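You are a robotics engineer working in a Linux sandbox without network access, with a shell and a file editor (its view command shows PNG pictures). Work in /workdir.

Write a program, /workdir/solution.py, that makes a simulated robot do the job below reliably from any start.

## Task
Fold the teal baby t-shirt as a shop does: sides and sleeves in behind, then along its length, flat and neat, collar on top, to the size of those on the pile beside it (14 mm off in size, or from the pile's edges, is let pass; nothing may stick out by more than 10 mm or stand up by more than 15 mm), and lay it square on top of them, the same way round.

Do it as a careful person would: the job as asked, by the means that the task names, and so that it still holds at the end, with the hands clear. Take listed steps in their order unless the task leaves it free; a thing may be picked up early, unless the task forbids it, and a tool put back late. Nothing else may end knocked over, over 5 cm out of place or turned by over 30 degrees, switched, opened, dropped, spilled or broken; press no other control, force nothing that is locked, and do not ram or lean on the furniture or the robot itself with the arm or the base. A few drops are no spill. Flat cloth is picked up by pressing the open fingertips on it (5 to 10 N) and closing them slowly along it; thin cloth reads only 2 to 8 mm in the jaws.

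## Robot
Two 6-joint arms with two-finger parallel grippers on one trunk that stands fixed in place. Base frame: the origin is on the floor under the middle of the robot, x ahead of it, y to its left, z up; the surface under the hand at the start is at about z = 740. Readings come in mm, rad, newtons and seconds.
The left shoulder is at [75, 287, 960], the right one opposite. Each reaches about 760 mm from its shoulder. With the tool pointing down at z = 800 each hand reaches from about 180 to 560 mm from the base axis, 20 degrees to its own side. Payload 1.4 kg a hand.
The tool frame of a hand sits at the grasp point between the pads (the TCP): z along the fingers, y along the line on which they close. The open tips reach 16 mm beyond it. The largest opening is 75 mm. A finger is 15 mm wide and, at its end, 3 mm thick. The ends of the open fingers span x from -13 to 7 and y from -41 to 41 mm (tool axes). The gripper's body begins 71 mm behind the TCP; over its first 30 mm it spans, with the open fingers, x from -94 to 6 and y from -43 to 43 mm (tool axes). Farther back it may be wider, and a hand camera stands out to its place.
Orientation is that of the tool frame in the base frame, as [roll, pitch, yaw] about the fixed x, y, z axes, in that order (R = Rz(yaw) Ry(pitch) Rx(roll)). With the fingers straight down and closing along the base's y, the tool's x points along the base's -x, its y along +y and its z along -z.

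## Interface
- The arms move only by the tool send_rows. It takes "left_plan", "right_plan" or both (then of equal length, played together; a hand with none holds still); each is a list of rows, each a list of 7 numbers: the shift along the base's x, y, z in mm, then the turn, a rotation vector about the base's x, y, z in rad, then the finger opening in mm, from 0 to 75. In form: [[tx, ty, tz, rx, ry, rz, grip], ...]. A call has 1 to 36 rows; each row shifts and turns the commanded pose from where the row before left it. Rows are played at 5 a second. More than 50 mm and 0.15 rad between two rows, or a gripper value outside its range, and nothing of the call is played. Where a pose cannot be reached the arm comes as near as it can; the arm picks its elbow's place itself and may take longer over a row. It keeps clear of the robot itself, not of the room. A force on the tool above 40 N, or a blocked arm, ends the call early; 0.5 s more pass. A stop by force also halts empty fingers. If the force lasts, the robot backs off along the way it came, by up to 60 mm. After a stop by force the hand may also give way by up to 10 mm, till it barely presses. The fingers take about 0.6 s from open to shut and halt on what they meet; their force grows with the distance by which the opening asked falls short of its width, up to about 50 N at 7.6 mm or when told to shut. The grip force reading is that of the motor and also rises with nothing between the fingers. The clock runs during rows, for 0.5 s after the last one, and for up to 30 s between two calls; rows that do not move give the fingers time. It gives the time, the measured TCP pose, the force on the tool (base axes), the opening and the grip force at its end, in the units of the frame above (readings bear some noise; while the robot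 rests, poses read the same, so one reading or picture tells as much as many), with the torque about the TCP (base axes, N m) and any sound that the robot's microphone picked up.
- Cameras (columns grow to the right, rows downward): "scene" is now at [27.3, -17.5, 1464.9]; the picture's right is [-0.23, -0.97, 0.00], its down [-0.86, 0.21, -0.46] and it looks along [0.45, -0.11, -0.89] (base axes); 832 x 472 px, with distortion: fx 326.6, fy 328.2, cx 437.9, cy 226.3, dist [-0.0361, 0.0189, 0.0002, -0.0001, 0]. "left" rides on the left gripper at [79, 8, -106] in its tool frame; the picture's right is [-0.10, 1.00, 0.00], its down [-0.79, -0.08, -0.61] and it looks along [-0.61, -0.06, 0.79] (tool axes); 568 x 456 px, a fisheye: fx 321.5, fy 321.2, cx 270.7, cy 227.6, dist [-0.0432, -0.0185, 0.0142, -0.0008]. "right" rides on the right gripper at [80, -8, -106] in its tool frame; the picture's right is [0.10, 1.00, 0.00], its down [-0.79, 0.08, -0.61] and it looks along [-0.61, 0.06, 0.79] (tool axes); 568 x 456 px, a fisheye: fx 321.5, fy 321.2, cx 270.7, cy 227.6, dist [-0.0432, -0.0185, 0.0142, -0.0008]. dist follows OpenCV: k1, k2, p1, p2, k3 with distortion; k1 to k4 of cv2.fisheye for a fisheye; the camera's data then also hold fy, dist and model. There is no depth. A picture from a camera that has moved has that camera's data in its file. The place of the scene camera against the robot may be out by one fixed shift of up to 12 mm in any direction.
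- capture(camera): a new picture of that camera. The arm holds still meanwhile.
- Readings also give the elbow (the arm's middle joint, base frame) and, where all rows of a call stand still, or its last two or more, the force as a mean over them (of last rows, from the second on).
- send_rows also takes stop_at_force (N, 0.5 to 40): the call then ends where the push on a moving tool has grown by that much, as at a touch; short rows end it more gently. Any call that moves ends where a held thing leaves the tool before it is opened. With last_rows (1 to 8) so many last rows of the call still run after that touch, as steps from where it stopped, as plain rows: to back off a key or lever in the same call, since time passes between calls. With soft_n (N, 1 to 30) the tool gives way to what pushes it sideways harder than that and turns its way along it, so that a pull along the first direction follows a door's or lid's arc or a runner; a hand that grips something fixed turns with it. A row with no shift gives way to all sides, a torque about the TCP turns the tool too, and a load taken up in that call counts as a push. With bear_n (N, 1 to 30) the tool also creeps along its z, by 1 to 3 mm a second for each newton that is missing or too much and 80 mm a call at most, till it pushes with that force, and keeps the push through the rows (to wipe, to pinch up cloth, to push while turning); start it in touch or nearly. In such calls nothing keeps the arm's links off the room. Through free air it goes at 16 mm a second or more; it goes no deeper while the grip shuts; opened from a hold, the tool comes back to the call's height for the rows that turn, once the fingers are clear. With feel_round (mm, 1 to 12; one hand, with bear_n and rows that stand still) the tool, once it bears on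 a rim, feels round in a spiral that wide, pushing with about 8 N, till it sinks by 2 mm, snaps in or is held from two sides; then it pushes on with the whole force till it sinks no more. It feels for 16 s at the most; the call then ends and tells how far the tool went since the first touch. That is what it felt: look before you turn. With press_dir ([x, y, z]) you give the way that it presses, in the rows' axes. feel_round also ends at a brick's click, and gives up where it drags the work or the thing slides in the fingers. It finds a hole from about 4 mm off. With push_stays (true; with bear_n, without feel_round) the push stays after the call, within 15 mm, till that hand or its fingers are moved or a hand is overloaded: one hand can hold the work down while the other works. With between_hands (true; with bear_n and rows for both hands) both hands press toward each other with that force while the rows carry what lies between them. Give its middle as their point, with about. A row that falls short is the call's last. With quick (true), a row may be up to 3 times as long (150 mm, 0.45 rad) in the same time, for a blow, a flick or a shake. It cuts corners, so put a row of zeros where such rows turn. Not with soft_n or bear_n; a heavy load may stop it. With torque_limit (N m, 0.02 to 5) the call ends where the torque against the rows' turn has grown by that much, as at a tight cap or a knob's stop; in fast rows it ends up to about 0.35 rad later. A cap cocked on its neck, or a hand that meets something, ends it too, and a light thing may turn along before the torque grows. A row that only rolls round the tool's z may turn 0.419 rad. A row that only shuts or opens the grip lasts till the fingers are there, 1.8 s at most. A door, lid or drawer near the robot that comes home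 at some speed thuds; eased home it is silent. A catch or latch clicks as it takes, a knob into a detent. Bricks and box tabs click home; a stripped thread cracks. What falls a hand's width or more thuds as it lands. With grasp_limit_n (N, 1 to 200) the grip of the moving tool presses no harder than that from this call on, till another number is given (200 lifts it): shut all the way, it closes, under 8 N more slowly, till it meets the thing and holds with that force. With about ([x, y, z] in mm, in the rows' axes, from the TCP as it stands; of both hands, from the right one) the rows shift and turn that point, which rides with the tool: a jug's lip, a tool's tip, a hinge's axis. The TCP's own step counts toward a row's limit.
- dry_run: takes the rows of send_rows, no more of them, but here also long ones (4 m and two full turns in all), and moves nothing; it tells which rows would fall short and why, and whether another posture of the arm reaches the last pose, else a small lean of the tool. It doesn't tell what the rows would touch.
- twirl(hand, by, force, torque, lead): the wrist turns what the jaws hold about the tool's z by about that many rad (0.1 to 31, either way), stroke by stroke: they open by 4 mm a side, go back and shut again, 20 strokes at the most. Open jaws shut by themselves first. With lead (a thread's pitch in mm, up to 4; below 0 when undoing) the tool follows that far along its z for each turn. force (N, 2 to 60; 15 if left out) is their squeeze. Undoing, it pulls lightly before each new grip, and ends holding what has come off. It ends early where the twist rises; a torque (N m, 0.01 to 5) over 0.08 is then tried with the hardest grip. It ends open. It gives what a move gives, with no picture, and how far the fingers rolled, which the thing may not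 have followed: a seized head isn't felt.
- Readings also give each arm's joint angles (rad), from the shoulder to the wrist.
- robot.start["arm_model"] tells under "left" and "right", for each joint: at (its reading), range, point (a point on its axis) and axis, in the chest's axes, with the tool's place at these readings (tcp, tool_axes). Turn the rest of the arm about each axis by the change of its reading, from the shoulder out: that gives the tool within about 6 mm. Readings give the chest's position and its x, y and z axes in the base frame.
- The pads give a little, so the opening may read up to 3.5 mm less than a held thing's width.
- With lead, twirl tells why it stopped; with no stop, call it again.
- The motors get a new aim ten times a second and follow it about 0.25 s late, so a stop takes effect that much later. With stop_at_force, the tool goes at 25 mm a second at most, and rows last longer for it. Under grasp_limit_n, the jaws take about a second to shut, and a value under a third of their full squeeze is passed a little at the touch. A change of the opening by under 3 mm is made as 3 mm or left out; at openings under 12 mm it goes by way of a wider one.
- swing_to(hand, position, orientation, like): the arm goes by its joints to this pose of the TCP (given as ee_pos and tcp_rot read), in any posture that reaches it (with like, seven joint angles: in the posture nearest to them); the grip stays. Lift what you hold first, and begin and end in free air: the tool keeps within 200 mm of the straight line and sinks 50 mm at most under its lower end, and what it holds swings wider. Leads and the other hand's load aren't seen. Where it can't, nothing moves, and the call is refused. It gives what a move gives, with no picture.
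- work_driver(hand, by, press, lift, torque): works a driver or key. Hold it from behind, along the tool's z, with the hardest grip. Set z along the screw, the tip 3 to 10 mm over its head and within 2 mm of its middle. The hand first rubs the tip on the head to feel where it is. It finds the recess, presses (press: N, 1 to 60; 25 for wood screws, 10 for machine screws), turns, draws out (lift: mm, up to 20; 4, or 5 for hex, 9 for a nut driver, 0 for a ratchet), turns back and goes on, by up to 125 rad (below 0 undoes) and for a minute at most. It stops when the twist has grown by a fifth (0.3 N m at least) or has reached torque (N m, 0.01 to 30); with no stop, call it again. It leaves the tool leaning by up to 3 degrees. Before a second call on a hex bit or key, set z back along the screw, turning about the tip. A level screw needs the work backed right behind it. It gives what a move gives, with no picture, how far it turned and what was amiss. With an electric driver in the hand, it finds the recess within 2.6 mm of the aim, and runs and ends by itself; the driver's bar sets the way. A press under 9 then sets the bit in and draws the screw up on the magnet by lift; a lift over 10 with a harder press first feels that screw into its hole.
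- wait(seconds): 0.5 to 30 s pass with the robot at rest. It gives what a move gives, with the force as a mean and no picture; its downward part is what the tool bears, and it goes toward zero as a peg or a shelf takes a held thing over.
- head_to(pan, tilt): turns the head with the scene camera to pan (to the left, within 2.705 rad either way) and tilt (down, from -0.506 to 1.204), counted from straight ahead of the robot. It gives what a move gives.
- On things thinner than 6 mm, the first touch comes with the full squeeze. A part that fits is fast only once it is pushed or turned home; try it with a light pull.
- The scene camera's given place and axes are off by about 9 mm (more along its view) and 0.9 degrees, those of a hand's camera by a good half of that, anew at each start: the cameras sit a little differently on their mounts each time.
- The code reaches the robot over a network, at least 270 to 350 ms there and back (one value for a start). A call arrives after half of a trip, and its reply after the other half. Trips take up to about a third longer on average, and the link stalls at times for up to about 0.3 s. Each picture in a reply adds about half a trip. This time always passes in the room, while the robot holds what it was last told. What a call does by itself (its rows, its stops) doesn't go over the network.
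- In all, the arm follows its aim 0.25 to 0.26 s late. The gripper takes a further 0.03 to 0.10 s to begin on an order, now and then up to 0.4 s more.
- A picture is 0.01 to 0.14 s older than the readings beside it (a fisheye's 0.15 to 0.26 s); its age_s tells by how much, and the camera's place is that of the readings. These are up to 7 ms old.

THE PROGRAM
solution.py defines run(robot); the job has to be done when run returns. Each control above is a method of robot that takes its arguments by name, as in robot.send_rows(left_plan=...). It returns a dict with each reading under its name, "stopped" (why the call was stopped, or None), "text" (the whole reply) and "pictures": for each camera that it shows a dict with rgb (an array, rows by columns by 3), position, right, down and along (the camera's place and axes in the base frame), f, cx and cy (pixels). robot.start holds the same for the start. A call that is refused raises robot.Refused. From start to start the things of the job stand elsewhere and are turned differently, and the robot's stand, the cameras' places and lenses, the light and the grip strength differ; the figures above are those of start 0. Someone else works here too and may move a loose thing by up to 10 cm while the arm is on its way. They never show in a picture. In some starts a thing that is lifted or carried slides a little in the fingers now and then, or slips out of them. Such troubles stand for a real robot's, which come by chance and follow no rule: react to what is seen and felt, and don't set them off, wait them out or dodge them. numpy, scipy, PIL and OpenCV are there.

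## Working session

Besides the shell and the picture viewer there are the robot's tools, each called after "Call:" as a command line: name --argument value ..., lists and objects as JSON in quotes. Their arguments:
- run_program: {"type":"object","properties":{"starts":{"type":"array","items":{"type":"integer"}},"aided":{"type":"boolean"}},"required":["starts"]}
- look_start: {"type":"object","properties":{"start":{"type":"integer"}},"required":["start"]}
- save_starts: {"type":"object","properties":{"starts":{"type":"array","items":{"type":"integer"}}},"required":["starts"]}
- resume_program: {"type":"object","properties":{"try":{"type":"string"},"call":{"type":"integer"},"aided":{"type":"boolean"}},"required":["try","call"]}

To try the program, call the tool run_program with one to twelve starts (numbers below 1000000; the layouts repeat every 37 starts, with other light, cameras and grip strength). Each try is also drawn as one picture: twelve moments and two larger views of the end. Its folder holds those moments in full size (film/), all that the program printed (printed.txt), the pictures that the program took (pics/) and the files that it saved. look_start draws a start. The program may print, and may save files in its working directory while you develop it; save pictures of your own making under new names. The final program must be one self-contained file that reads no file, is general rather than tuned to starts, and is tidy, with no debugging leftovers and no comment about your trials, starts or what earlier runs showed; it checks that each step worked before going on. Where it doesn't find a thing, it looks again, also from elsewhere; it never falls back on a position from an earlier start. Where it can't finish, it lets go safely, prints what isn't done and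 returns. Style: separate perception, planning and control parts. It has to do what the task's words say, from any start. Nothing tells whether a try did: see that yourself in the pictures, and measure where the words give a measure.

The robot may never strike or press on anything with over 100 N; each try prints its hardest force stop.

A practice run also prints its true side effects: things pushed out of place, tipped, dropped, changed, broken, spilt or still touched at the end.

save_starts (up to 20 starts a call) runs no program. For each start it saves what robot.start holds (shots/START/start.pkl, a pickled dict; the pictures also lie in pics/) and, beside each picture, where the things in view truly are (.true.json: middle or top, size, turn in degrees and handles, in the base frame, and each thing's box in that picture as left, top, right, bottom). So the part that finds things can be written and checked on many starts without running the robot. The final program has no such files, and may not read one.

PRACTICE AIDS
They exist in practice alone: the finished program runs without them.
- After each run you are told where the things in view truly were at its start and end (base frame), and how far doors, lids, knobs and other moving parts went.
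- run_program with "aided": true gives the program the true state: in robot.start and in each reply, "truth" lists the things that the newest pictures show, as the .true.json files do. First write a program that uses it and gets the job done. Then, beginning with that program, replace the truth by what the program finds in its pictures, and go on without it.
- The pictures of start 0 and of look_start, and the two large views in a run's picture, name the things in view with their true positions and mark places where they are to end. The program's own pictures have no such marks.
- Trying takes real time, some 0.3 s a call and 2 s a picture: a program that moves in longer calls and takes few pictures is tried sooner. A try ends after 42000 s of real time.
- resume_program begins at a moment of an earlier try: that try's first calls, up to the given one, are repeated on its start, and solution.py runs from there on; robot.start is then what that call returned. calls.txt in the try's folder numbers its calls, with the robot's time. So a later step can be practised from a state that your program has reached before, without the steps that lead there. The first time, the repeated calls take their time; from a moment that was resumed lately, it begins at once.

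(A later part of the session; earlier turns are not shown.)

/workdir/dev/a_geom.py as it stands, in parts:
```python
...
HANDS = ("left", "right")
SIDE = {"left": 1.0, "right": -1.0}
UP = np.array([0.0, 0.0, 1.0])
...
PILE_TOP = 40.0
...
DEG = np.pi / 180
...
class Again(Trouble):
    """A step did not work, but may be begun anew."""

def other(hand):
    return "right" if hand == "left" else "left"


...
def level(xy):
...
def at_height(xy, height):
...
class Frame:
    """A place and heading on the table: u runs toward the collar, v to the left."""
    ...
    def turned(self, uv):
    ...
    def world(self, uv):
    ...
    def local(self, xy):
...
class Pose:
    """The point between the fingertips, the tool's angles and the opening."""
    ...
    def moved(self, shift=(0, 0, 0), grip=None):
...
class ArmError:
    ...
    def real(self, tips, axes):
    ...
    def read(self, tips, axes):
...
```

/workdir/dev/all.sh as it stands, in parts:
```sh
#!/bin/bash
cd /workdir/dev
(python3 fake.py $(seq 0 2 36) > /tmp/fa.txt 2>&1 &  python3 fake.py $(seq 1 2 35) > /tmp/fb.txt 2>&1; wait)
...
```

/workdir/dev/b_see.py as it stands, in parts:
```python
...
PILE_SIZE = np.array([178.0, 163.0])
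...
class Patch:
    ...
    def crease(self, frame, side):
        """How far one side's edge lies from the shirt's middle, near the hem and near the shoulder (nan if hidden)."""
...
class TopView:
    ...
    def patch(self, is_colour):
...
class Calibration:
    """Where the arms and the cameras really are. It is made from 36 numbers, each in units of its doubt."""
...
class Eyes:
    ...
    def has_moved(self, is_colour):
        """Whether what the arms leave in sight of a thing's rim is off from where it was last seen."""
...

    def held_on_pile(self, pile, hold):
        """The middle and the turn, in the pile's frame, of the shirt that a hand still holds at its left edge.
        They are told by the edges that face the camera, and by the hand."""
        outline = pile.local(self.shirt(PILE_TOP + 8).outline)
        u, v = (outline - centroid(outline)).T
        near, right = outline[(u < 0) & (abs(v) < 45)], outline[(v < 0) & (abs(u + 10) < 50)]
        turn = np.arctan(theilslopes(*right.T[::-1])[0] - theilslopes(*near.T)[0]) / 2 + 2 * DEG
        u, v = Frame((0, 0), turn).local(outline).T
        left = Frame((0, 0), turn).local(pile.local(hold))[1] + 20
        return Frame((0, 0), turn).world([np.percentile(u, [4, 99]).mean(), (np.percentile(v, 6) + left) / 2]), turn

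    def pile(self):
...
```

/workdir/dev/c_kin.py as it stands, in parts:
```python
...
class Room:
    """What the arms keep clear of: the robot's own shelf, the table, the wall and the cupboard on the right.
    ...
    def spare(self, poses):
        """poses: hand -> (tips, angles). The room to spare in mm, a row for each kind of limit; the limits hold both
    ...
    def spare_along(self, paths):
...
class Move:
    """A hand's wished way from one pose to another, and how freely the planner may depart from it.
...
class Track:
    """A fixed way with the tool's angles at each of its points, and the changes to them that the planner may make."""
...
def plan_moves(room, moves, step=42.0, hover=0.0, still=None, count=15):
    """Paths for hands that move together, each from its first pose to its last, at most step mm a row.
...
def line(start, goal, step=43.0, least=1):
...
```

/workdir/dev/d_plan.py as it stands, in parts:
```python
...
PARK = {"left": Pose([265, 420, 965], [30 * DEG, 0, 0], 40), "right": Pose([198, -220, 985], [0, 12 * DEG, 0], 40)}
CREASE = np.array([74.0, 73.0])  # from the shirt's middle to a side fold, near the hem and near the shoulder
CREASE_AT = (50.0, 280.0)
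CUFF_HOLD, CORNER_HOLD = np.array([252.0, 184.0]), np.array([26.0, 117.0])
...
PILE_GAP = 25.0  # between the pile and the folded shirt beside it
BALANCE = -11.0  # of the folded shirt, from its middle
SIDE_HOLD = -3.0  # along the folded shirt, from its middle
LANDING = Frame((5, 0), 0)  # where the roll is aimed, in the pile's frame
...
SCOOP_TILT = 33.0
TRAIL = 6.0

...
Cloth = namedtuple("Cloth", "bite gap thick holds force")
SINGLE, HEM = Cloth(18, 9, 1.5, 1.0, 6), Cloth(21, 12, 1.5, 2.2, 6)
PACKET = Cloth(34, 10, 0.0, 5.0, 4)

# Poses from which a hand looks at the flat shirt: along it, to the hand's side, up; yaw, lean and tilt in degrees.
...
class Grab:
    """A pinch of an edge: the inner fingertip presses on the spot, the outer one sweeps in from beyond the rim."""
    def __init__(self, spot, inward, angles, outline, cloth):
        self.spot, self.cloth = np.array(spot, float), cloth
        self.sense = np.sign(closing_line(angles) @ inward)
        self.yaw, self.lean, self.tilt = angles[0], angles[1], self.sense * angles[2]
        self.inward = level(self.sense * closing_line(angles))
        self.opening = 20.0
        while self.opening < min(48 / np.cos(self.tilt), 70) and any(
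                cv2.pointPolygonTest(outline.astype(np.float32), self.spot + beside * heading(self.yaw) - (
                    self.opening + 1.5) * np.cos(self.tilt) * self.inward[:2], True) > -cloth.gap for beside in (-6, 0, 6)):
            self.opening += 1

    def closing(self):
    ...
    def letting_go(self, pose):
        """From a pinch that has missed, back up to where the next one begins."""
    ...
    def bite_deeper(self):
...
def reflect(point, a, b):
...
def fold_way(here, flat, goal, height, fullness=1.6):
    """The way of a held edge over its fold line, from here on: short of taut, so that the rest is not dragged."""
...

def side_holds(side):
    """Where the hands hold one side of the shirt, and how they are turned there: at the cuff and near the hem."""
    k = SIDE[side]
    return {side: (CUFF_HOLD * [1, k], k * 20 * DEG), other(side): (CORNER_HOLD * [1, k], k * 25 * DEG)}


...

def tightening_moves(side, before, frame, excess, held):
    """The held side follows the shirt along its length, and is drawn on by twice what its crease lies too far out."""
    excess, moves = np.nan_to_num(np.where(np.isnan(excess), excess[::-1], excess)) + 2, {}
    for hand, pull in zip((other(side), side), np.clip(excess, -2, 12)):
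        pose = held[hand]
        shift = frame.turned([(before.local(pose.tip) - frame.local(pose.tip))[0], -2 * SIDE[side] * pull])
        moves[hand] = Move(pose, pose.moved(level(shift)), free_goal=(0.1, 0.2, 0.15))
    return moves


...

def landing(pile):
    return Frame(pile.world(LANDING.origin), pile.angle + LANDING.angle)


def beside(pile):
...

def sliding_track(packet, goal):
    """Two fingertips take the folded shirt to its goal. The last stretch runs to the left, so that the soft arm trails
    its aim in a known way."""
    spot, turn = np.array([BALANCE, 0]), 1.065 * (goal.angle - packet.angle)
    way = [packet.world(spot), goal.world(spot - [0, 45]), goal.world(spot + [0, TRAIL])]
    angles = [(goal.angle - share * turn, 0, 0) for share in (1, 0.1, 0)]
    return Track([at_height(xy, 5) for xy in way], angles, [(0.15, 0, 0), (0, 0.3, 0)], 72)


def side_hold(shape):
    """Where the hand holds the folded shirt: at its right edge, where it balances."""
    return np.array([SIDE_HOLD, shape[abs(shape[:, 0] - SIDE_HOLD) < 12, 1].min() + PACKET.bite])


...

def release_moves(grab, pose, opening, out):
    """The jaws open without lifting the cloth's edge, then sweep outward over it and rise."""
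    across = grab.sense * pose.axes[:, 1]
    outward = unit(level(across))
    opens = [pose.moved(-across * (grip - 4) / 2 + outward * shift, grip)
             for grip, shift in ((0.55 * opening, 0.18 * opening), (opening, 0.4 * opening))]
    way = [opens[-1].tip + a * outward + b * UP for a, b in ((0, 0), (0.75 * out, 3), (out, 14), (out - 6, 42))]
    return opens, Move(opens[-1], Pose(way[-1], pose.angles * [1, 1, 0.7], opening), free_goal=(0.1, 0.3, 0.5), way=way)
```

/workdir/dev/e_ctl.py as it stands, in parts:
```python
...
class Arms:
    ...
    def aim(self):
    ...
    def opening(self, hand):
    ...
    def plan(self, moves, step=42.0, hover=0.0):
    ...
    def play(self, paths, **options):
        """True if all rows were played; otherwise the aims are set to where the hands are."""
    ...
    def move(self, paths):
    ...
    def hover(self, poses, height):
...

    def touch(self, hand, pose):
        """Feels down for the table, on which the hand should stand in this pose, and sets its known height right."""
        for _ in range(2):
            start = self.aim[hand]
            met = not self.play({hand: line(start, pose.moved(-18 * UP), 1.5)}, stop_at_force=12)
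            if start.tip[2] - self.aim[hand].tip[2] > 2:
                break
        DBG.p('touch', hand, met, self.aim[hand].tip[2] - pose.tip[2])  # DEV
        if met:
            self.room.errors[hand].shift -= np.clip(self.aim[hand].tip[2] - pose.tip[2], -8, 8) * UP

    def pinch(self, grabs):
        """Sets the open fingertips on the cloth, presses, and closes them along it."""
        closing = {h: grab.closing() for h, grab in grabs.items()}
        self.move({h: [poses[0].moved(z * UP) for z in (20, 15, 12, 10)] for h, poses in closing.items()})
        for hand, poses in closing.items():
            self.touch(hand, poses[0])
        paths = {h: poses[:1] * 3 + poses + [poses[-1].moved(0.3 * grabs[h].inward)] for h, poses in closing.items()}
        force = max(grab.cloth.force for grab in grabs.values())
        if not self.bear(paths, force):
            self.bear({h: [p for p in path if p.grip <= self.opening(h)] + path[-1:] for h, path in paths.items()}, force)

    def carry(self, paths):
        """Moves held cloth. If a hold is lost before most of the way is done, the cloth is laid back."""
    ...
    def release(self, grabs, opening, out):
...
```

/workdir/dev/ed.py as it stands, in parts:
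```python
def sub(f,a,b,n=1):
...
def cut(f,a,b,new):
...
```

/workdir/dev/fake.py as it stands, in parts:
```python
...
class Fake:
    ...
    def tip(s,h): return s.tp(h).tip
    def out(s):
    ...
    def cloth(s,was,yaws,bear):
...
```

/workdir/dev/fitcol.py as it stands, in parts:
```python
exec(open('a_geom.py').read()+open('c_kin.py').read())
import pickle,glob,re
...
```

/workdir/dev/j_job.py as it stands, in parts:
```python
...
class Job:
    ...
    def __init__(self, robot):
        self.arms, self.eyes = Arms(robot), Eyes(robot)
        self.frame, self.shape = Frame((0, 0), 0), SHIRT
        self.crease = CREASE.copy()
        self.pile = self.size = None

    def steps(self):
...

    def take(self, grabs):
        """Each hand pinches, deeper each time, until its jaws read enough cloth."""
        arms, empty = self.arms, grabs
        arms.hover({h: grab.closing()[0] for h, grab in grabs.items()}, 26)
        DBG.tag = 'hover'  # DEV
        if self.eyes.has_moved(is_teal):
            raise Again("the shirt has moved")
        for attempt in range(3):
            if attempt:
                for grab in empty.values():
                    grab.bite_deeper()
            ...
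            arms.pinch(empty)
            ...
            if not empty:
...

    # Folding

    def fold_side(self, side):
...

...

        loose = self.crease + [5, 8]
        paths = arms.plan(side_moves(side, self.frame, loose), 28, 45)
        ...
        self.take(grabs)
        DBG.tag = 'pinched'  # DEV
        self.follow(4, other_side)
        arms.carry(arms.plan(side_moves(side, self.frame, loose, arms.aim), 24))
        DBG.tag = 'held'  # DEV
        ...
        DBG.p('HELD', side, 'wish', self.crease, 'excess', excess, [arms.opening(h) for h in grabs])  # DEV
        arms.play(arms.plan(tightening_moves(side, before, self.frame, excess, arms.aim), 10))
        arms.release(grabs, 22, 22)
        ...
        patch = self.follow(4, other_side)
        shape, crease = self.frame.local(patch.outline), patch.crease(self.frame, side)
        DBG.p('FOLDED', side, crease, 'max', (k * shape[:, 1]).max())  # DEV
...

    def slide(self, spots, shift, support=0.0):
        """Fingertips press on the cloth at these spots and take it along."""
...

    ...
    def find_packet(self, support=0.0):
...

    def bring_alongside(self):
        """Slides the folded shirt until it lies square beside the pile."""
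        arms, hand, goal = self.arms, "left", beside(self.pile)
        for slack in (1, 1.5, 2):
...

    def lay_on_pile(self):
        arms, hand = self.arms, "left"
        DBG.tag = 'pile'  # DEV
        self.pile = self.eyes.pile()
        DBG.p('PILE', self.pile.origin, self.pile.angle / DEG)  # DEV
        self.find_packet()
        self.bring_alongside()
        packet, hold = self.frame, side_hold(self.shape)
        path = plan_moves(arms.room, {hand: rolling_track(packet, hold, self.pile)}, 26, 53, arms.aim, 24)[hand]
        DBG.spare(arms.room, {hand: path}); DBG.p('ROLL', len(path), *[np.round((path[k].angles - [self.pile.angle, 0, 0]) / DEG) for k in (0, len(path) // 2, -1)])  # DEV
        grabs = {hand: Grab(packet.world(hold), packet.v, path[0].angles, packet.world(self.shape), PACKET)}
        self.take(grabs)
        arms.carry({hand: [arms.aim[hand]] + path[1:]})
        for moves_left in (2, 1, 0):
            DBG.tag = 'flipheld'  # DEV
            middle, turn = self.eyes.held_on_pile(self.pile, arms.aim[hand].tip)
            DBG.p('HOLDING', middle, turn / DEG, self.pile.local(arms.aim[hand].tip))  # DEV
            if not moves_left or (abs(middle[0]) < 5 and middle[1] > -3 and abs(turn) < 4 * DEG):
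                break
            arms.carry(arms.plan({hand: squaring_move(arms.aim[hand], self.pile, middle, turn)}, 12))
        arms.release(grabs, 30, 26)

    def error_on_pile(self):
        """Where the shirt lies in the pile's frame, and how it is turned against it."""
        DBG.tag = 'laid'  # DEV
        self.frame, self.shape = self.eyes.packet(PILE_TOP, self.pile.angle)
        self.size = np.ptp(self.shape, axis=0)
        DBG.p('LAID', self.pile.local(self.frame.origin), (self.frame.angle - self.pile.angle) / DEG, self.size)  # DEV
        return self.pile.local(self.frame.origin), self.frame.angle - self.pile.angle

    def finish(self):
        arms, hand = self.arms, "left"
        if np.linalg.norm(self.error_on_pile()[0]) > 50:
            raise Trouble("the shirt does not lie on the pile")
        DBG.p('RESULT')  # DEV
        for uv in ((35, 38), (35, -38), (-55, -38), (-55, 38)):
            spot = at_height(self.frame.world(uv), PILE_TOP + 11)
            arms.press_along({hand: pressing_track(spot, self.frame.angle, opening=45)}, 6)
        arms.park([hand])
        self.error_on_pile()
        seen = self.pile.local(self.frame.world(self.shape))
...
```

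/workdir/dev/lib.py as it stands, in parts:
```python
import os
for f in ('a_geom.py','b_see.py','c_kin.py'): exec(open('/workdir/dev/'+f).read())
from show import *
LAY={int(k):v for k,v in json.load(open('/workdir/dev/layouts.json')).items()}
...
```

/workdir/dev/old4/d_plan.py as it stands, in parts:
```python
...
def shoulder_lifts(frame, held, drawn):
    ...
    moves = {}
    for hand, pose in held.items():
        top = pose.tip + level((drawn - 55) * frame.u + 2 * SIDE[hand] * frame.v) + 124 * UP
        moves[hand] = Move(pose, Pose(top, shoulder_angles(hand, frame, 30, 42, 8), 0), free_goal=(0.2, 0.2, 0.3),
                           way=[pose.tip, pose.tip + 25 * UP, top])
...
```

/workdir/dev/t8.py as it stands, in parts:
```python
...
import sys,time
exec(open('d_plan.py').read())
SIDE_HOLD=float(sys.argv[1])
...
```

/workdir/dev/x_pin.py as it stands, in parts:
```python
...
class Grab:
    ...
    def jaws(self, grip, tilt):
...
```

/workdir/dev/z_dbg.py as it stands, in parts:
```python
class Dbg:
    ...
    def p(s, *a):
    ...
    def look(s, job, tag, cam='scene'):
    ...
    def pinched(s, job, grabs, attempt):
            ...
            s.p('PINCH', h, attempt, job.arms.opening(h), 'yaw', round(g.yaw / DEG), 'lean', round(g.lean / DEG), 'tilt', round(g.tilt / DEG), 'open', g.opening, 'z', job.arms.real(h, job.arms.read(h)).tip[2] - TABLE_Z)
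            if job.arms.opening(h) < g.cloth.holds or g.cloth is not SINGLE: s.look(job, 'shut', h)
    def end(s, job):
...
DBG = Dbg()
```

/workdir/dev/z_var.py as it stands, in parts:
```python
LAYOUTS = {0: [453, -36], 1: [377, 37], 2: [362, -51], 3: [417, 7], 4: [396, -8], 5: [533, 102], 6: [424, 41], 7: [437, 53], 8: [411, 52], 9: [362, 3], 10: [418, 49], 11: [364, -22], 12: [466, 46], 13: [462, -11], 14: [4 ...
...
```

```bash
cd /workdir/dev; mkdir -p old9; cp a_geom.py b_see.py c_kin.py d_plan.py e_ctl.py j_job.py z_var.py old9/; cat ed.py; cat > /tmp/e1.py <<'EOF'
import sys; sys.path.insert(0,'/workdir/dev')
from ed import *
f='d_plan.py'
cut(f,'SIDE_HOLD = -3.0','TRAIL = 6.0','''HELD_GOAL = Frame((6, -2), -2 * DEG)  # how the shirt is to lie on the pile while held: it settles from there
# The way on which the folded shirt's right edge is rolled over: first from the foot of the pile, then from its right
# edge; leftward and up, in shares of the width that hangs from the hand, and the hand's tilt in degrees.
RISING = np.array([(-0.88, 0.47, 2), (-0.53, 0.71, -14), (-0.06, 0.81, -28), (0.26, 0.91, -38)])
SINKING = np.array([(0.38, 0.73, -44), (0.58, 0.73, -49), (0.77, 0.62, -53), (0.885, 0.45, -56), (0.96, 0.27, -58),
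                    (0.985, 0.1, -58)])
''')
sub(f,'PACKET = Cloth(34, 10, 0.0, 5.0, 4)\n','''# Ways to scoop up the folded shirt's edge, each for the case that the one before has missed a layer.
# depth: how much of the edge gets into the jaws; by the rest of the bite the shirt is pushed away.
Scoop = namedtuple("Scoop", "cloth tilt depth")
SCOOPS = (Scoop(Cloth(38, 10, 0, 5.6, 6), 30, 27), Scoop(Cloth(45, 10, 0, 5.6, 6), 23, 34),
          Scoop(Cloth(50, 10, 0, 4.5, 6), 17, 43))
''')
sub(f,'while self.opening < min(48 / np.cos(self.tilt), 70) and any(','while self.opening < min((cloth.bite + 28) / np.cos(self.tilt), 70) and any(')
cut(f,'def side_holds(side):','def tightening_moves','''def side_holds(side, shape):
    """Where the hands hold one side of the shirt: at the cuff and near the hem, as far as these still lie out."""
    k, holds = SIDE[side], {}
    for hand, uv, part in ((side, CUFF_HOLD, shape[:, 0] > 150), (other(side), CORNER_HOLD, shape[:, 0] < 50)):
        outermost = max(shape[part], key=lambda point: k * point[1])
        if cv2.pointPolygonTest(shape.astype(np.float32), uv * [1, k], True) > 5:
            holds[hand] = uv * [1, k]
        elif k * outermost[1] > 105:
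            holds[hand] = outermost - [0, k * SINGLE.bite]
    return holds


def side_moves(side, frame, holds, crease, held=None):
    """The hands take one side over the crease: from where they hold it, or else from where they should."""
    k, moves = SIDE[side], {}
    for hand, uv in holds.items():
        end = reflect(uv, *np.transpose([CREASE_AT, k * crease]))
        flat = at_height(frame.world(uv), 0)
        goal = at_height(frame.world(end), 16 + 3 * (hand != side or side == "right"))
        yaw, turn = (20 * DEG, 0.15) if hand == side else (25 * DEG, 0.35)
        start = held[hand] if held else Pose(flat, [frame.angle + k * yaw, 0, 0], 0)
        moves[hand] = Move(start, Pose(goal, [2 * frame.angle - start.angles[0], 0, k * 18 * DEG], 0),
                           (0, 0, 0) if held else (turn, 0.35, 0), (turn, 0.4, 0.3), sweep=0 if held else 17 * k,
                           way=fold_way(start.tip, flat, goal, 0.42 * np.linalg.norm(uv - end)),
                           yawing=sorted((-k * 40 * DEG, k * np.pi)))
    return moves


''')
sub(f,'''    for hand, pull in zip((other(side), side), np.clip(excess, -2, 12)):
        pose = held[hand]
''','''    for hand, pose in held.items():
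        pull = np.clip(excess[int(hand == side)], -2, 12)
''')
cut(f,'def landing(pile):','def sliding_track','''def beside(landing):
    return Frame(landing.world([0, -PILE_SIZE[1] - PILE_GAP]), landing.angle)


''')
cut(f,'def side_hold(shape):','def release_moves','''def side_hold(shape, scoop):
    """Where the hand holds the folded shirt: at its right edge, where it balances."""
    return np.array([BALANCE, shape[abs(shape[:, 0] - BALANCE) < 12, 1].min() + scoop.cloth.bite])


def plan_roll(room, poses, packet, shape, landing, scoop):
    """The folded shirt's right edge is rolled over to the pile's left edge. Its other edge stays on the table until
    the shirt leans, which keeps the folds shut, and slides onto the pile while the hand bears most of the weight.
    The hand leans alike all the way, so that the shirt does not hang askew."""
    width = np.ptp(shape[abs(shape[:, 0] - BALANCE) < 30, 1])
    width, hold = np.clip(width, 148, 168), side_hold(shape, scoop)
    v, z = np.vstack([RISING[:, :2] * (width - scoop.depth) - [PILE_SIZE[1] / 2 + 15, PILE_TOP],
                      SINKING[:, :2] * (width - scoop.depth) - [width / 2, 0]]).T
    astray = np.interp(v, (-105, 20), (1, 0))[:, None] * beside(landing).local(packet.origin)
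    places = landing.world(np.column_stack([np.full_like(v, BALANCE), v]) + astray)
    way = ([at_height(packet.world(hold + [0, on]), up) for on, up in ((0, 4), (3, 24))]
           + [at_height(xy, PILE_TOP + up) for xy, up in zip(places, z)])
    tilts = np.concatenate([[scoop.tilt, scoop.tilt - 6], RISING[:, 2], SINKING[:, 2]])[:, None]
    early, late = np.interp(tilts, (-28, scoop.tilt), (0, 1)), np.interp(tilts, (-58, -28), (1, 0))
    angles = (landing.angle + early * (packet.angle - landing.angle)) * [1, 0, 0] + (tilts * UP + [0, 20, 0]) * DEG
    changes = [(0, 18, 0), early * [5, 0, 0], early * [0, 5, 0], early * [0, 0, 2], late * [15, -18, 0],
               late * [0, 0, 8], late * [3, 3, 0], (1 - early - late) * [0, 0, 12], (1 - early - late) * [8, 0, 0]]
    track = Track(way, angles, [np.multiply(change, DEG) for change in changes], 0, sweep=-0.65 * scoop.cloth.bite)
    return plan_moves(room, {"left": track}, 26, 53, poses, 24)["left"]


def plan_landing(room, poses, shape, pile, scoop):
    """Where the roll is aimed. The shirt swings about the hand on its way, by the hand's lean and turn; the aim is set
    off against that."""
    swing = -6 * DEG
    for _ in range(2):
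        landing = Frame(pile.world([HELD_GOAL.origin[0] - 35 * swing, 0]), pile.angle + HELD_GOAL.angle - swing)
        path = plan_roll(room, poses, beside(landing), shape, landing, scoop)
        first, last = (path[k].angles - [landing.angle, 0, 0] for k in (0, -1))
        swing = (np.interp(first[1], (-12 * DEG, 15 * DEG), (2 * DEG, -8 * DEG)) + 0.6 * first[0]
                 + 0.3 * (last[0] - (last[1] - first[1]) * np.sin(last[2])))
        swing = np.clip(swing, -11 * DEG, 6 * DEG)
    return Frame(pile.world([HELD_GOAL.origin[0] - 35 * swing, 0]), pile.angle + HELD_GOAL.angle - swing)


def squaring_move(held, goal, lying):
    """The held edge goes to where it belongs, and draws the shirt after it. It cannot push it to the right.
    lying: how the shirt lies in the frame of its goal."""
    hold = goal.local(held.tip)
    shift = np.clip(1.1 * (lying.local(hold) - hold), (-25, 1), (25, 30))
    end = Pose(held.tip + level(goal.turned(shift)), held.angles - [np.clip(1.2 * lying.angle, -0.25, 0.25), 0, 0], 0)
    return Move(held, end, free_goal=(0.03, 0.1, 0.2), way=[held.tip, held.tip + 16 * UP, end.tip + 16 * UP, end.tip])


''')
f='b_see.py'
cut(f,'    def held_on_pile(','        outline = pile.local(','''    def held_on_pile(self, pile, hold, depth):
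        """How the shirt lies in the pile's frame while a hand holds it, so deep in from its left edge.
        That is told by the edges that face the camera, and by the hand."""
''')
sub(f,'pile.local(hold))[1] + 20','pile.local(hold))[1] + depth - 4')
sub(f,'''        return Frame((0, 0), turn).world([np.percentile(u, [4, 99]).mean(), (np.percentile(v, 6) + left) / 2]), turn''',
'''        middle = np.percentile(u, [4, 99]).mean(), (np.percentile(v, 6) + left) / 2
        return Frame(Frame((0, 0), turn).world(middle), turn)''')
f='e_ctl.py'
cut(f,'    def touch(self','    def pinch(self','''    def touch(self, hand, pose):
        """Feels down for the table, on which the hand should stand in this pose, and sets its known height right.
        A hand that leans far skids rather than presses; then it is set down anew, more lightly."""
        force = 9 if pose.angles[1] > 31 * DEG and abs(pose.angles[2]) < 15 * DEG else 12
        for _ in range(3):
            start = self.aim[hand]
            met = not self.play({hand: line(start, pose.moved(-18 * UP), 1.5)}, stop_at_force=force)
            off = self.real(hand, self.read(hand)).tip - pose.tip
            DBG.p('touch', hand, met, off[2], 'skid', np.hypot(*off[:2]), force)  # DEV
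            if not met or np.hypot(*off[:2]) > 9:
                self.move({hand: [self.aim[hand].moved(z * UP) for z in (20, 45, 40)]})
                self.command[hand] = self.read(hand).moved(grip=pose.grip)
                self.move({hand: [pose.moved(z * UP) for z in (20, 15, 12, 10)]})
                force = 6
            elif start.tip[2] - self.aim[hand].tip[2] > 2:
                self.room.errors[hand].shift -= np.clip(off[2], -8, 8) * UP
                return

''')
f='j_job.py'
sub(f,'self.pile = self.size = None','self.pile = self.size = None\n        self.scoops = list(SCOOPS)')
cut(f,'    def take(self, grabs):','    # Folding','''    def take(self, grabs, attempts=3):
        """Each hand pinches, deeper each time, until its jaws read enough cloth."""
        arms, empty = self.arms, grabs
        arms.hover({h: grab.closing()[0] for h, grab in grabs.items()}, 26)
        DBG.tag = 'hover'  # DEV
        if self.eyes.has_moved(is_teal):
            raise Again("the shirt has moved")
        for attempt in range(attempts):
            arms.pinch(empty)
            DBG.pinched(self, empty, attempt)  # DEV
            empty = {h: grab for h, grab in empty.items()
                     if not grab.cloth.holds * (1 - 0.15 * attempt) <= arms.opening(h) < 20}
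            if not empty:
                return
            for grab in empty.values():
                grab.bite_deeper()
            arms.move({h: grab.letting_go(arms.aim[h]) for h, grab in empty.items()})
        raise NoHold("the fingers get no hold of the cloth")

''')
cut(f,'        loose = self.crease + [5, 8]','        DBG.tag = \'pinched\'','''        loose, holds = self.crease + [5, 8], side_holds(side, self.shape)
        if not holds:
            return
        paths = arms.plan(side_moves(side, self.frame, holds, loose), 28, 45)
        grabs = {h: Grab(self.frame.world(uv), -k * self.frame.v, paths[h][0].angles, self.frame.world(self.shape), SINGLE)
                 for h, uv in holds.items()}
        self.take(grabs)
''')
sub(f,'side_moves(side, self.frame, loose, arms.aim)','side_moves(side, self.frame, holds, loose, arms.aim)')
sub(f,'tightening_moves(side, before, self.frame, excess, arms.aim)','tightening_moves(side, before, self.frame, excess, {h: arms.aim[h] for h in holds})')
cut(f,'        shape, crease = self.frame.local(patch.outline), patch.crease','    def slide(self','''        self.shape, crease = self.frame.local(patch.outline), patch.crease(self.frame, side)
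        DBG.p('FOLDED', side, crease, 'max', (k * self.shape[:, 1]).max())  # DEV
        if (k * self.shape[:, 1]).max() > 110:
            raise Again("the side has not stayed folded")
        self.crease = np.clip(CREASE - np.nan_to_num(crease - CREASE), CREASE - 6, CREASE + 5)

''')
sub(f,'''    def bring_alongside(self):
        """Slides the folded shirt until it lies square beside the pile."""
        arms, hand, goal = self.arms, "left", beside(self.pile)''','''    def bring_alongside(self, goal):
        """Slides the folded shirt until it lies square beside the pile."""
        arms, hand = self.arms, "left"''')
cut(f,'    def lay_on_pile(self):','    def error_on_pile','''    def lay_on_pile(self):
        arms, hand, scoop = self.arms, "left", self.scoops[0]
        DBG.tag = 'pile'  # DEV
        self.pile = self.eyes.pile()
        DBG.p('PILE', self.pile.origin, self.pile.angle / DEG)  # DEV
        self.find_packet()
        landing = plan_landing(arms.room, arms.aim, self.shape, self.pile, scoop)
        DBG.p('LANDING', self.pile.local(landing.origin), (landing.angle - self.pile.angle) / DEG, scoop)  # DEV
        self.bring_alongside(beside(landing))
        packet = self.frame
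        path = plan_roll(arms.room, arms.aim, packet, self.shape, landing, scoop)
        DBG.spare(arms.room, {hand: path}); DBG.p('ROLL', len(path), *[np.round((path[k].angles - [landing.angle, 0, 0]) / DEG) for k in (0, len(path) // 2, -1)], np.ptp(self.shape[abs(self.shape[:, 0] - BALANCE) < 30, 1]))  # DEV
        grab = Grab(packet.world(side_hold(self.shape, scoop)), packet.v, path[0].angles, packet.world(self.shape), scoop.cloth)
        try:
            self.take({hand: grab}, attempts=1)
            self.roll({hand: grab}, path)
        except NoHold:
            self.scoops = self.scoops[1:] or self.scoops
            raise
        self.square_up(hand, scoop)
        arms.release({hand: grab}, 30, scoop.depth + 2)

    def roll(self, grabs, path):
        """Lifts the held edge, and goes on over the pile only if no layer has dropped out of the jaws."""
        arms, (hand,), lifted = self.arms, grabs, int(0.3 * len(path))
        before = arms.opening(hand)
        arms.carry({hand: [arms.aim[hand]] + path[1:lifted + 1]})
        DBG.p('LIFTED', before, arms.opening(hand)); DBG.look(self, 'roll')  # DEV
        if arms.opening(hand) < min(0.7 * before, 4.5):
            arms.move({hand: path[lifted:0:-1] + [path[0].moved(6 * UP)]})
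            arms.release(grabs, 30, 30)
            raise NoHold("a layer of the shirt slips out of the fingers")
        for share in (0.55, 0.72):  # DEV
            arms.carry({hand: path[lifted:int(share * len(path)) + 1]}); lifted = int(share * len(path)); DBG.look(self, 'roll')  # DEV
        arms.carry({hand: path[lifted:]})

    def square_up(self, hand, scoop):
        arms, goal = self.arms, Frame(self.pile.world(HELD_GOAL.origin), self.pile.angle + HELD_GOAL.angle)
        for moves_left in (2, 1, 0):
            DBG.tag = 'flipheld'  # DEV
            lying = self.eyes.held_on_pile(goal, arms.aim[hand].tip, scoop.depth)
            DBG.p('HOLDING', lying.origin, lying.angle / DEG, goal.local(arms.aim[hand].tip), arms.opening(hand))  # DEV
            if not moves_left or (abs(lying.origin[0]) < 4.5 and lying.origin[1] > -3 and abs(lying.angle) < 3.5 * DEG):
                return
            arms.carry(arms.plan({hand: squaring_move(arms.aim[hand], goal, lying)}, 12))

''')
sub(f,'for uv in ((35, 38), (35, -38), (-55, -38), (-55, 38)):','for uv in ((35, 38), (35, -38), (-55, -38), (-60, 42), (-25, 40)):')
sub('a_geom.py','''def other(hand):''','''class NoHold(Again):
    """The jaws have not got, or not kept, all the cloth that they should."""


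def other(hand):''')
sub('z_dbg.py','g.cloth is not SINGLE:','g.cloth.bite > 30:')
EOF
python3 /tmp/e1.py; cat > z_var.py.new <<'EOF'
def VARY(robot):
    global SCOOPS
    c = [t for t in robot.start['truth'] if 'teal' in t['name']][0]['centre'][:2]
    i = min(LAYOUTS, key=lambda k: np.hypot(*np.subtract(LAYOUTS[k], c)))
    if i in (30, 2, 1, 35, 18, 26, 27): SCOOPS = SCOOPS[1:]
    DBG.p('VARY', i, SCOOPS[0])
EOF
(sed -n '1,/^LAYOUTS/p' z_var.py; echo; echo; cat z_var.py.new) > z_var.tmp; mv z_var.tmp z_var.py; rm z_var.py.new; cat fake.py | head -120; cat all.sh
```

```text
def sub(f,a,b,n=1):
    s=open(f).read();assert s.count(a)>=1,(f,a);open(f,'w').write(s.replace(a,b) if n==0 else s.replace(a,b,n))
def cut(f,a,b,new):
    s=open(f).read();i=s.index(a);j=s.index(b,i) if b else len(s);open(f,'w').write(s[:i]+new+s[j:])
"""Kinematic stand-in with crude cloth and pictures: checks row limits, reach, and that the program runs through."""
from lib import *
import sys
Rot=Rotation
class Refused(Exception): pass
def cloud(shape):
    lo=shape.min(0);m=np.zeros((np.ptp(shape,axis=0)+2).astype(int)[::-1],np.uint8);cv2.fillPoly(m,[np.round(shape-lo).astype(np.int32)],1)
    return np.argwhere(m)[:,::-1]+lo
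class Fake:
    Refused=Refused
    def __init__(s,i):
        s.start=start(i);s.l=l=LAY[i]
        s.start['truth']=json.load(open(f'/workdir/shots/{i}/pics/000_scene.true.json'))['things']
        s.r=dict(s.start); s.t=0
        s.p={h:np.array(s.r[h+'_ee_pos']) for h in HANDS};s.R={h:Rot.from_euler('xyz',s.r[h+'_tcp_rot']) for h in s.p};s.g={h:75 for h in s.p}
        s.c=Frame(l['hem'],l['ang']).world(cloud(SHIRT));s.y=Frame(l['pile'],l['pang']).world(cloud(FOLDED));s.hold={};s.let=[];s.z=3;s.folds=0;s.worst=(99,)
        s.cal=Calibration(np.random.default_rng(i).normal(size=36)*.8);s.room=Room(l['pivot'][0]+337,l['pivot'][1]+75,s.cal.errors);s.calls=0;s.hook=None
    def rp(s,h): return Pose(s.p[h]+s.R[h].as_matrix()@TIP,tool_angles(s.R[h].as_matrix()),s.g[h])
    def tp(s,h): return convert(s.cal.errors[h].real,[s.rp(h)])[0]
    def tip(s,h): return s.tp(h).tip
    def out(s):
        r=dict(s.r);r['time_s']=s.t;r['text']='';r['stopped']=None;s.calls+=1
        for h in s.p: r[h+'_ee_pos']=s.p[h]+[0,0,max(742-s.tip(h)[2],0)];r[h+'_tcp_rot']=s.R[h].as_euler('xyz');r[h+'_opening']=max(s.g[h],5 if h in s.hold else 0);r[h+'_force']=[0,0,0]
        if s.hook: s.hook(s)
        return r
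    def cloth(s,was,yaws,bear):
        tips={h:s.tip(h) for h in HANDS}
        for h,t in tips.items():
            if s.g[h]<1 and h not in s.hold and t[2]<800 and np.linalg.norm(s.c-t[:2],axis=1).min()<10: s.hold[h]=dict(at=t[:2].copy(),high=False)
        for h,k in s.hold.items(): k['high']|=tips[h][2]>770
        pr=[h for h in bear if s.g[h]>71 and s.c.size and np.linalg.norm(s.c-tips[h][:2],axis=1).min()<5]
        if pr:
            h=pr[0];dy=wrapped(tool_angles(s.R[h].as_matrix())[0]-yaws[h]);s.c=Frame(was[h][:2]+.97*(tips[h]-was[h])[:2],dy/1.065).world(s.c-was[h][:2])
        if s.folds==3 and s.hold:
            if s.hold['left']['high'] and s.g['left']<1:
                s.c=Frame(tips['left'],s.l['pang']).world(cloud(np.array([(-78,12),(-78,-150),(96,-150),(96,12.)])));s.z=54
        elif len(s.hold)==2:
            b=np.mean([tips[h] for h in HANDS],0);a=np.mean([k['at'] for k in s.hold.values()],0)
            if s.folds==2:
                u=heading(s.l['ang']);H=b[2]-740;d=(b[:2]-a)@u-55*(H/124)**2
                if d<0 and 'top' not in s.hold['left']:
                    s.c+=d*u
                    for k in s.hold.values(): k['at']+=d*u
                if H>120 and np.linalg.norm(tips['left']-was['left'])<.1: s.hold['left']['top']=1
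            if max(s.g.values())<1 and all(k['high'] and tips[h][2]<772 for h,k in s.hold.items()):
                c=s.hold['left'].setdefault('c0',s.c);b=b[:2];g=3.5 if s.folds<2 else 20
                n=unit(b-a);d=(c-(a+b)/2)@n+g*(s.folds<2);s.c=c-2*np.minimum(d,0)[:,None]*n+(d<0)[:,None]*7*n*np.minimum(-d/15,1)[:,None]*(s.folds<2)
                if s.folds>=2: s.c=Frame(b,np.arctan2(*(tips['left']-tips['right'])[1::-1])-np.pi/2).world(cloud(np.array([(28,81),(28,-81),(-148,-81),(-148,81.)])*[1 if s.folds==2 or tips['left'][0]>380 else -1,1]));s.z=14
        done=[h for h in s.hold if s.g[h]>8]
        if done:
            if s.folds<4: s.folds+=s.hold[done[0]]['high']
            else: s.let+=done
            for h in done: del s.hold[h]
    def send_rows(s,left_plan=None,right_plan=None,**k):
        q=3 if k.get('quick') else 1
        if left_plan and right_plan: assert len(left_plan)==len(right_plan)
        n=len(left_plan or right_plan);assert 1<=n<=36
        for j in range(n):
            was={h:s.tip(h) for h in HANDS};yaws={h:tool_angles(s.R[h].as_matrix())[0] for h in HANDS}
            for h,pl in(('left',left_plan),('right',right_plan)):
                if pl is None: continue
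                r=pl[j];assert np.linalg.norm(r[:3])<=50*q and np.linalg.norm(r[3:6])<=.15*q and 0<=r[6]<=75,(h,r)
                s.p[h]=s.p[h]+r[:3];s.R[h]=Rot.from_rotvec(r[3:6])*s.R[h];s.g[h]=r[6]
            if k.get('stop_at_force') and any(pl and s.tip(h)[2]-abs(s.R[h].as_matrix()[2,1])*s.g[h]/2<742 for h,pl in(('left',left_plan),('right',right_plan))):
                s.t+=j*.2+.85;return dict(s.out(),stopped='touch')
            s.cloth(was,yaws,[h for h,pl in(('left',left_plan),('right',right_plan)) if pl and k.get('bear_n')])
            a=s.room.spare({h:(s.tip(h)[None],s.tp(h).angles[None]) for h in HANDS})[:,0]
            names=[h[0]+m for h in HANDS for m in('Reach','Furn','Table','Body','Fold')]+['AA','AA','HH']
            a[[2,7]]=99 if k else a[[2,7]]+14;s.worst=min(s.worst,(round(a.min()),names[a.argmin()],round(s.t),j))
        if k.get('bear_n'):
            for h,pl in(('left',left_plan),('right',right_plan)):
                if pl: s.p[h][2]+=736+(s.z>50)*50-s.tip(h)[2]+abs(s.R[h].as_matrix()[2,1])*s.g[h]/2
        s.t+=n*.2+.85;return s.out()
    def head_to(s,**k): s.t+=1.5;return s.out()
    def wait(s,seconds): s.t+=seconds;return s.out()
    def capture(s,camera):
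        s.t+=.4;p=dict(s.start['pictures'][camera]);p['dist']=np.zeros(5)
        if camera=='scene':
            a=np.array([np.cos(.2)*np.cos(1.05),np.sin(.2)*np.cos(1.05),-np.sin(1.05)]);r=np.array([np.sin(.2),-np.cos(.2),0]);p.update(along=a,right=r,down=np.cross(a,r),position=np.array([28,0,1465.]))
        else:
            R=s.R[camera].as_matrix();k=SIDE[camera]
            r=unit([-.1*k,.995,0]);a=unit([-.61,-.0613*k,.79]);p.update(position=s.p[camera]+R@[79,8*k,-106],right=R@r,down=R@np.cross(a,r),along=R@a)
        stated=dict(p);v=s.cal.view(Sighting(camera,View(p),s.rp(camera) if camera in HANDS else None));p.update(position=v.place,right=v.axes[0],down=v.axes[1],along=v.axes[2])
        H,W=p['rgb'].shape[:2];u,v=np.meshgrid((np.arange(W)-p['cx'])/p['f'],(np.arange(H)-p['cy'])/p['fy'])
        if camera!='scene': r=np.hypot(u,v)+1e-9;u,v=u*np.tan(r)/r,v*np.tan(r)/r
        d=p['along']+u[...,None]*p['right']+v[...,None]*p['down'];im=np.full((H,W,3),120,np.uint8)
        def hit(z): return p['position'][:2]+d[...,:2]*((740+z-p['position'][2])/np.minimum(d[...,2],-1e-3))[...,None]
        x=hit(0);im[(x[...,0]<s.room.far)&(x[...,1]>s.room.right)&(x[...,1]<s.room.right+750)]=(135,100,72)
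        for pts,z,c in((s.y,32,(140,118,48)),(s.c,s.z,(30,80,80))):
            m=np.zeros((1400,1400),np.uint8);q=np.round(pts+[0,500]).astype(int).clip(0,1399);m[q[:,1],q[:,0]]=1;m=cv2.morphologyEx(m,cv2.MORPH_CLOSE,np.ones((3,3),np.uint8))
            im[cv2.remap(m,(hit(z)+[0,500]).astype(np.float32),None,cv2.INTER_NEAREST)>0]=c
        if camera=='scene': im[hit(122)[...,0]<157]=35
        else:
            for k in(1,-1): cv2.fillPoly(im,[np.round(project(p,s.tp(camera).tcp+np.array([(x,k*(s.g[camera]/2+y),z) for x,y,z in[(6,0,11),(6,2.5,11),(6,25,-55),(-8,0,-50)]])@s.tp(camera).axes.T)).astype(np.int32)],(50,50,50))
        p=dict(stated,rgb=im)
        return dict(pictures={camera:p},truth=s.start['truth'],stopped=None,text='')
if __name__=='__main__':
    for i in sys.argv[1:]:
        os.makedirs('/tmp/fk/'+i,exist_ok=True);os.chdir('/tmp/fk/'+i);os.system('rm -f snap*')
        g={};exec(compile(open('/workdir/solution.py').read(),'/workdir/solution.py','exec'),g);f=Fake(int(i));t0=time.process_time();g['run'](f)
        P=Frame(f.l['pile'],f.l['pang']);q=P.local(f.c)
        print(i,'t %.0f cpu %.0f'%(f.t,time.process_time()-t0),'worst',f.worst,'box',q.min(0).round(),q.max(0).round(),flush=True)
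#!/bin/bash
cd /workdir/dev
(python3 fake.py $(seq 0 2 36) > /tmp/fa.txt 2>&1 &  python3 fake.py $(seq 1 2 35) > /tmp/fb.txt 2>&1; wait)
cat /tmp/fa.txt /tmp/fb.txt | grep -v "^The shirt is" | awk '/worst/{ if (substr($7,2)+0<1) printf "%s %s%s%s; ",$1,$7,$8,$9; next} {print}'; echo
for i in $(seq 0 36); do grep -h SPARE /tmp/fk/$i/log.txt | awk -v i=$i '$2<-1{printf "%s:%s %s %s %s; ",i,$2,$3,$4,$5}'; done; echo
for i in $(seq 0 36); do echo -n "$i:"; grep -hE "SLID|SHORT [1-9]|Error" /tmp/fk/$i/log.txt | tr -d '\n' | sed -E 's/SLID//g; s/\.[0-9 ]//g; s/  */ /g'; echo -n " "; done
```

```bash
cd /workdir/dev; export OMP_NUM_THREADS=1; sed -i 's/5 if h in s.hold else 0/6.5 if h in s.hold else 0/; s/\[(-78,12),(-78,-150),(96,-150),(96,12.)\]/[(-76,25),(-76,-137),(98,-137),(98,25.)]/' fake.py; cat > t8.py <<'EOF'
"""roll planning on all layouts: t8.py SCOOP"""
from lib import *
import sys,time
exec(open('d_plan.py').read())
scoop=SCOOPS[int(sys.argv[1])]
names=[h[0]+n for h in HANDS for n in('Reach','Furn','Table','Body','Fold')]+['AA','AA','HH']
def sp(room,path):
    a=room.spare_along({'left':path,'right':[PARK['right']]*len(path)});r,j=np.unravel_index(a.argmin(),a.shape);return '%d %s %d/%d'%(round(a.min()),names[r],j,len(path))
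shape=np.array([(u,v) for u in np.linspace(-87,87,40) for v in (-80,80)])
for i,l in sorted(LAY.items()):
    cal=Calibration(np.random.default_rng(i).normal(size=36)*.8);room=Room(l['pivot'][0]+337,l['pivot'][1]+75,cal.errors)
    P=Frame(l['pile'],l['pang']);F=Frame(l['hem'],l['ang']);c=F.world([(452-l['hem'][0]),0]);K0=Frame(c,l['ang'])
    A=plan_landing(room,PARK,shape,P,scoop);K=beside(A)
    sl=plan_moves(room,{'left':sliding_track(K0,K)},13,40,PARK)['left']
    path=plan_roll(room,PARK,K,shape,A,scoop)
    rel=lambda p:np.round((p.angles-[A.angle,0,0])/DEG).astype(int)
    print(i,'land %.0f'%((A.angle-P.angle)/DEG),'slide',sp(room,sl),rel(sl[-1])[:2],'roll',sp(room,path),rel(path[0]),rel(path[len(path)//2]),rel(path[-1]))
EOF
python3 t8.py 0 > /tmp/a0.txt & python3 t8.py 1 > /tmp/a1.txt; wait; paste <(cut -c1-110 /tmp/a0.txt | tr -s ' ') <(sed -E 's/slide.*roll//' /tmp/a1.txt | tr -s ' ')
```

```text
0 land 6 slide 13 lReach 0/16 [2 9] roll 19 lTable 0/21 [ 0 25 30] [ 0 25 -27] [ 0 25 -58]	0 land 6 27 rReach 0/19 [ 0 20 23] [ 0 20 -29] [ 0 20 -58]
1 land -6 slide 7 lBody 22/28 [ 0 -1] roll 7 lTable 0/20 [ 2 -17 27] [ -1 -8 -26] [-13 12 -24]	1 land -5 10 lReach 13/19 [ 0 -12 22] [ 0 -5 -28] [ -9 12 -26]
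2 land 9 slide 6 lFurn 14/20 [ 0 17] roll 6 lTable 0/21 [-12 40 28] [ 0 38 -27] [ 0 38 -58]	2 land 9 8 lTable 0/19 [-5 40 22] [ 0 39 -29] [ 0 39 -58]
3 land 6 slide 13 lReach 0/16 [0 2] roll 20 lTable 0/21 [ 0 20 30] [ 0 20 -27] [ 0 20 -58]	3 land 6 28 lTable 0/19 [ 0 20 23] [ 0 20 -29] [ 0 20 -58]
4 land 9 slide 14 lReach 0/15 [0 4] roll 7 lBody 20/21 [-3 31 29] [ 0 29 -27] [ 15 8 -53]	4 land 7 7 lBody 18/19 [-1 19 23] [ 0 18 -29] [ 4 12 -57]
5 land 7 slide 7 lReach 18/24 [ 0 12] roll 15 lTable 0/21 [-1 33 30] [ 0 32 -27] [ -1 32 -58]	5 land 6 24 rReach 0/19 [ 0 28 23] [ 0 28 -29] [ 0 28 -58]
6 land 9 slide 5 lFurn 20/26 [-1 26] roll 6 lTable 0/21 [-16 41 28] [ 0 39 -27] [ 0 39 -58]	6 land 9 7 lTable 0/19 [-11 41 22] [ 0 40 -29] [ 0 40 -58]
7 land 6 slide 25 rFurn 0/19 [0 0] roll 19 lTable 0/21 [ 0 23 30] [ 0 23 -27] [ 0 24 -57]	7 land 6 25 rFurn 0/19 [ 0 23 23] [ 0 23 -29] [ 0 23 -58]
8 land 6 slide 28 rReach 0/18 [0 0] roll 20 lTable 0/21 [ 0 20 30] [ 0 20 -27] [ 0 20 -58]	8 land 6 28 rReach 0/19 [ 0 20 23] [ 0 20 -29] [ 0 20 -58]
9 land 9 slide 8 lFurn 17/23 [-2 34] roll 4 lTable 0/21 [-19 41 28] [ -1 39 -26] [ 0 39 -58]	9 land 9 6 lTable 0/19 [-15 41 22] [ 0 40 -29] [ 0 40 -58]
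10 land 6 slide 22 lReach 0/18 [0 0] roll 20 lTable 0/21 [ 0 20 30] [ 0 20 -27] [ 0 20 -58]	10 land 6 20 lBody 16/19 [ 0 20 23] [ 0 20 -29] [ 0 20 -58]
11 land -5 slide 3 lBody 25/31 [-51 11] roll 4 lBody 0/20 [ 0 -17 27] [ -1 -9 -28] [-12 9 -34]	11 land -6 6 lBody 0/19 [ 0 -13 22] [ 0 -6 -28] [ -9 11 -36]
12 land 8 slide 30 lReach 0/17 [0 0] roll 8 lBody 20/21 [-3 23 29] [ 0 20 -27] [ 13 0 -55]	12 land 5 8 lBody 18/19 [ 0 12 23] [ 0 12 -29] [ 2 9 -58]
13 land 6 slide 13 lReach 0/19 [0 4] roll 20 lTable 0/21 [ 0 20 30] [ 0 20 -27] [ 0 20 -58]	13 land 6 28 lTable 0/19 [ 0 20 23] [ 0 20 -29] [ 0 20 -58]
14 land 9 slide 11 lReach 17/23 [ 0 14] roll 7 lTable 0/21 [-8 40 29] [ 0 39 -27] [ 0 39 -58]	14 land 7 14 lTable 0/19 [-1 38 23] [ 0 37 -29] [ 0 37 -58]
15 land 9 slide 7 lReach 15/21 [-1 22] roll 5 lTable 0/21 [-14 41 28] [ 0 40 -27] [ 0 40 -58]	15 land 9 7 lTable 0/19 [-9 41 22] [ 0 40 -29] [ 0 40 -58]
16 land 4 slide 36 rReach 0/19 [0 0] roll 8 lTable 0/21 [ 0 40 30] [ 0 42 -27] [ 0 49 -51]	16 land 4 11 lReach 18/19 [ 0 39 23] [ 0 39 -29] [ -3 49 -50]
17 land 8 slide 13 lReach 0/21 [0 4] roll 7 lBody 20/21 [-2 33 30] [ 0 30 -27] [ 19 7 -50]	17 land 8 7 lBody 18/19 [-1 23 23] [ 0 21 -29] [ 13 5 -52]
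18 land 4 slide 30 rReach 0/23 [0 0] roll 8 lBody 1/21 [ 2 19 30] [ 0 22 -27] [ 1 24 -52]	18 land 4 9 lBody 0/19 [ 1 20 23] [ 0 21 -29] [ 0 24 -53]
19 land 6 slide 30 rReach 0/20 [0 0] roll 20 lTable 0/21 [ 0 20 30] [ 0 20 -27] [ 0 20 -58]	19 land 6 28 lTable 0/19 [ 0 20 23] [ 0 20 -29] [ 0 20 -58]
20 land 7 slide 8 lReach 11/17 [0 0] roll 17 lTable 0/21 [-4 30 29] [ 0 29 -27] [ 0 29 -58]	20 land 6 25 lTable 0/19 [ 0 26 23] [ 0 26 -29] [ 0 26 -58]
21 land 6 slide 13 lReach 0/20 [ 0 12] roll 15 lBody 20/21 [ 0 20 30] [ 0 20 -27] [ 0 20 -58]	21 land 6 16 lBody 18/19 [ 0 20 23] [ 0 20 -29] [ 0 20 -58]
22 land -1 slide 5 lBody 19/25 [-12 18] roll 14 lBody 0/21 [ 3 -3 30] [ 0 3 -27] [ -5 17 -44]	22 land 3 15 lBody 0/19 [ 1 9 23] [ 0 12 -29] [ -3 18 -53]
23 land 6 slide 27 rReach 0/16 [0 0] roll 17 lTable 0/21 [ 0 27 30] [ 0 27 -27] [ 0 29 -57]	23 land 6 7 lTable 19/20 [ 0 36 23] [ -2 36 -36] [ 6 33 -72]
24 land 6 slide 33 lReach 13/19 [0 0] roll 15 lReach 20/21 [ 0 23 30] [ 0 23 -27] [ 0 24 -58]	24 land 7 16 lReach 18/19 [ 0 21 23] [ 0 21 -29] [ 0 22 -58]
25 land 8 slide 13 lReach 0/20 [0 4] roll 8 lTable 0/21 [-4 40 29] [ 0 38 -27] [ 0 38 -58]	25 land 7 22 lTable 0/19 [-1 32 23] [ 0 31 -29] [ 0 31 -58]
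26 land 6 slide 28 lReach 0/20 [0 0] roll 20 lTable 0/21 [ 0 20 30] [ 0 20 -27] [ 0 20 -58]	26 land 6 28 lTable 0/19 [ 0 20 23] [ 0 20 -29] [ 0 20 -58]
27 land 5 slide 14 lReach 0/19 [ 0 13] roll 7 lBody 20/21 [-1 12 30] [ 0 10 -27] [ 13 -7 -52]	27 land 2 8 lBody 18/19 [ 0 3 23] [ 0 2 -29] [ 4 -4 -58]
28 land 6 slide 13 lReach 0/18 [0 8] roll 20 lTable 0/21 [ 0 20 30] [ 0 20 -27] [ 0 20 -58]	28 land 6 23 rFurn 0/19 [ 0 20 23] [ 0 20 -29] [ 0 20 -58]
29 land 6 slide 13 lReach 0/18 [0 4] roll 20 lTable 0/21 [ 0 20 30] [ 0 20 -27] [ 0 20 -58]	29 land 6 28 lTable 0/19 [ 0 20 23] [ 0 20 -29] [ 0 20 -58]
30 land 3 slide 8 lReach 15/21 [0 9] roll 11 lReach 20/21 [ 0 27 30] [ -1 27 -28] [ -7 44 -53]	30 land 4 11 lReach 18/19 [ 0 31 23] [ 0 31 -29] [ -5 41 -55]
31 land 6 slide 14 lReach 0/18 [ 0 11] roll 20 lTable 0/21 [ 0 20 30] [ 0 20 -27] [ 0 20 -58]	31 land 6 28 lTable 0/19 [ 0 20 23] [ 0 20 -29] [ 0 20 -58]
32 land 7 slide 13 lReach 0/18 [0 1] roll 10 lTable 0/21 [-2 39 30] [ 0 37 -27] [ 0 37 -58]	32 land 7 20 lBody 18/19 [-1 29 23] [ 0 28 -29] [ 0 28 -58]
33 land 7 slide 12 lReach 0/17 [-1 22] roll 10 lTable 0/21 [-1 39 30] [ 0 37 -27] [ 0 37 -58]	33 land 7 23 lBody 18/19 [-1 29 23] [ 0 29 -29] [ 0 29 -58]
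34 land 9 slide 13 lReach 0/20 [ 0 15] roll 7 lTable 0/21 [-7 40 29] [ 0 38 -27] [ 0 38 -58]	34 land 7 21 lTable 0/19 [-1 35 23] [ 0 34 -29] [ 0 34 -58]
35 land -8 slide 5 lBody 26/32 [ 51 -13] roll 4 lBody 3/21 [ 28 -19 27] [ 1 -13 -26] [-12 8 -36]	35 land -8 7 lTable 0/20 [ 23 -20 23] [ -1 -12 -29] [-13 6 -37]
36 land 6 slide 27 lReach 0/16 [0 0] roll 20 lTable 0/21 [ 0 20 30] [ 0 20 -27] [ 0 20 -58]	36 land 6 28 lTable 0/19 [ 0 20 23] [ 0 20 -29] [ 0 20 -58]
```

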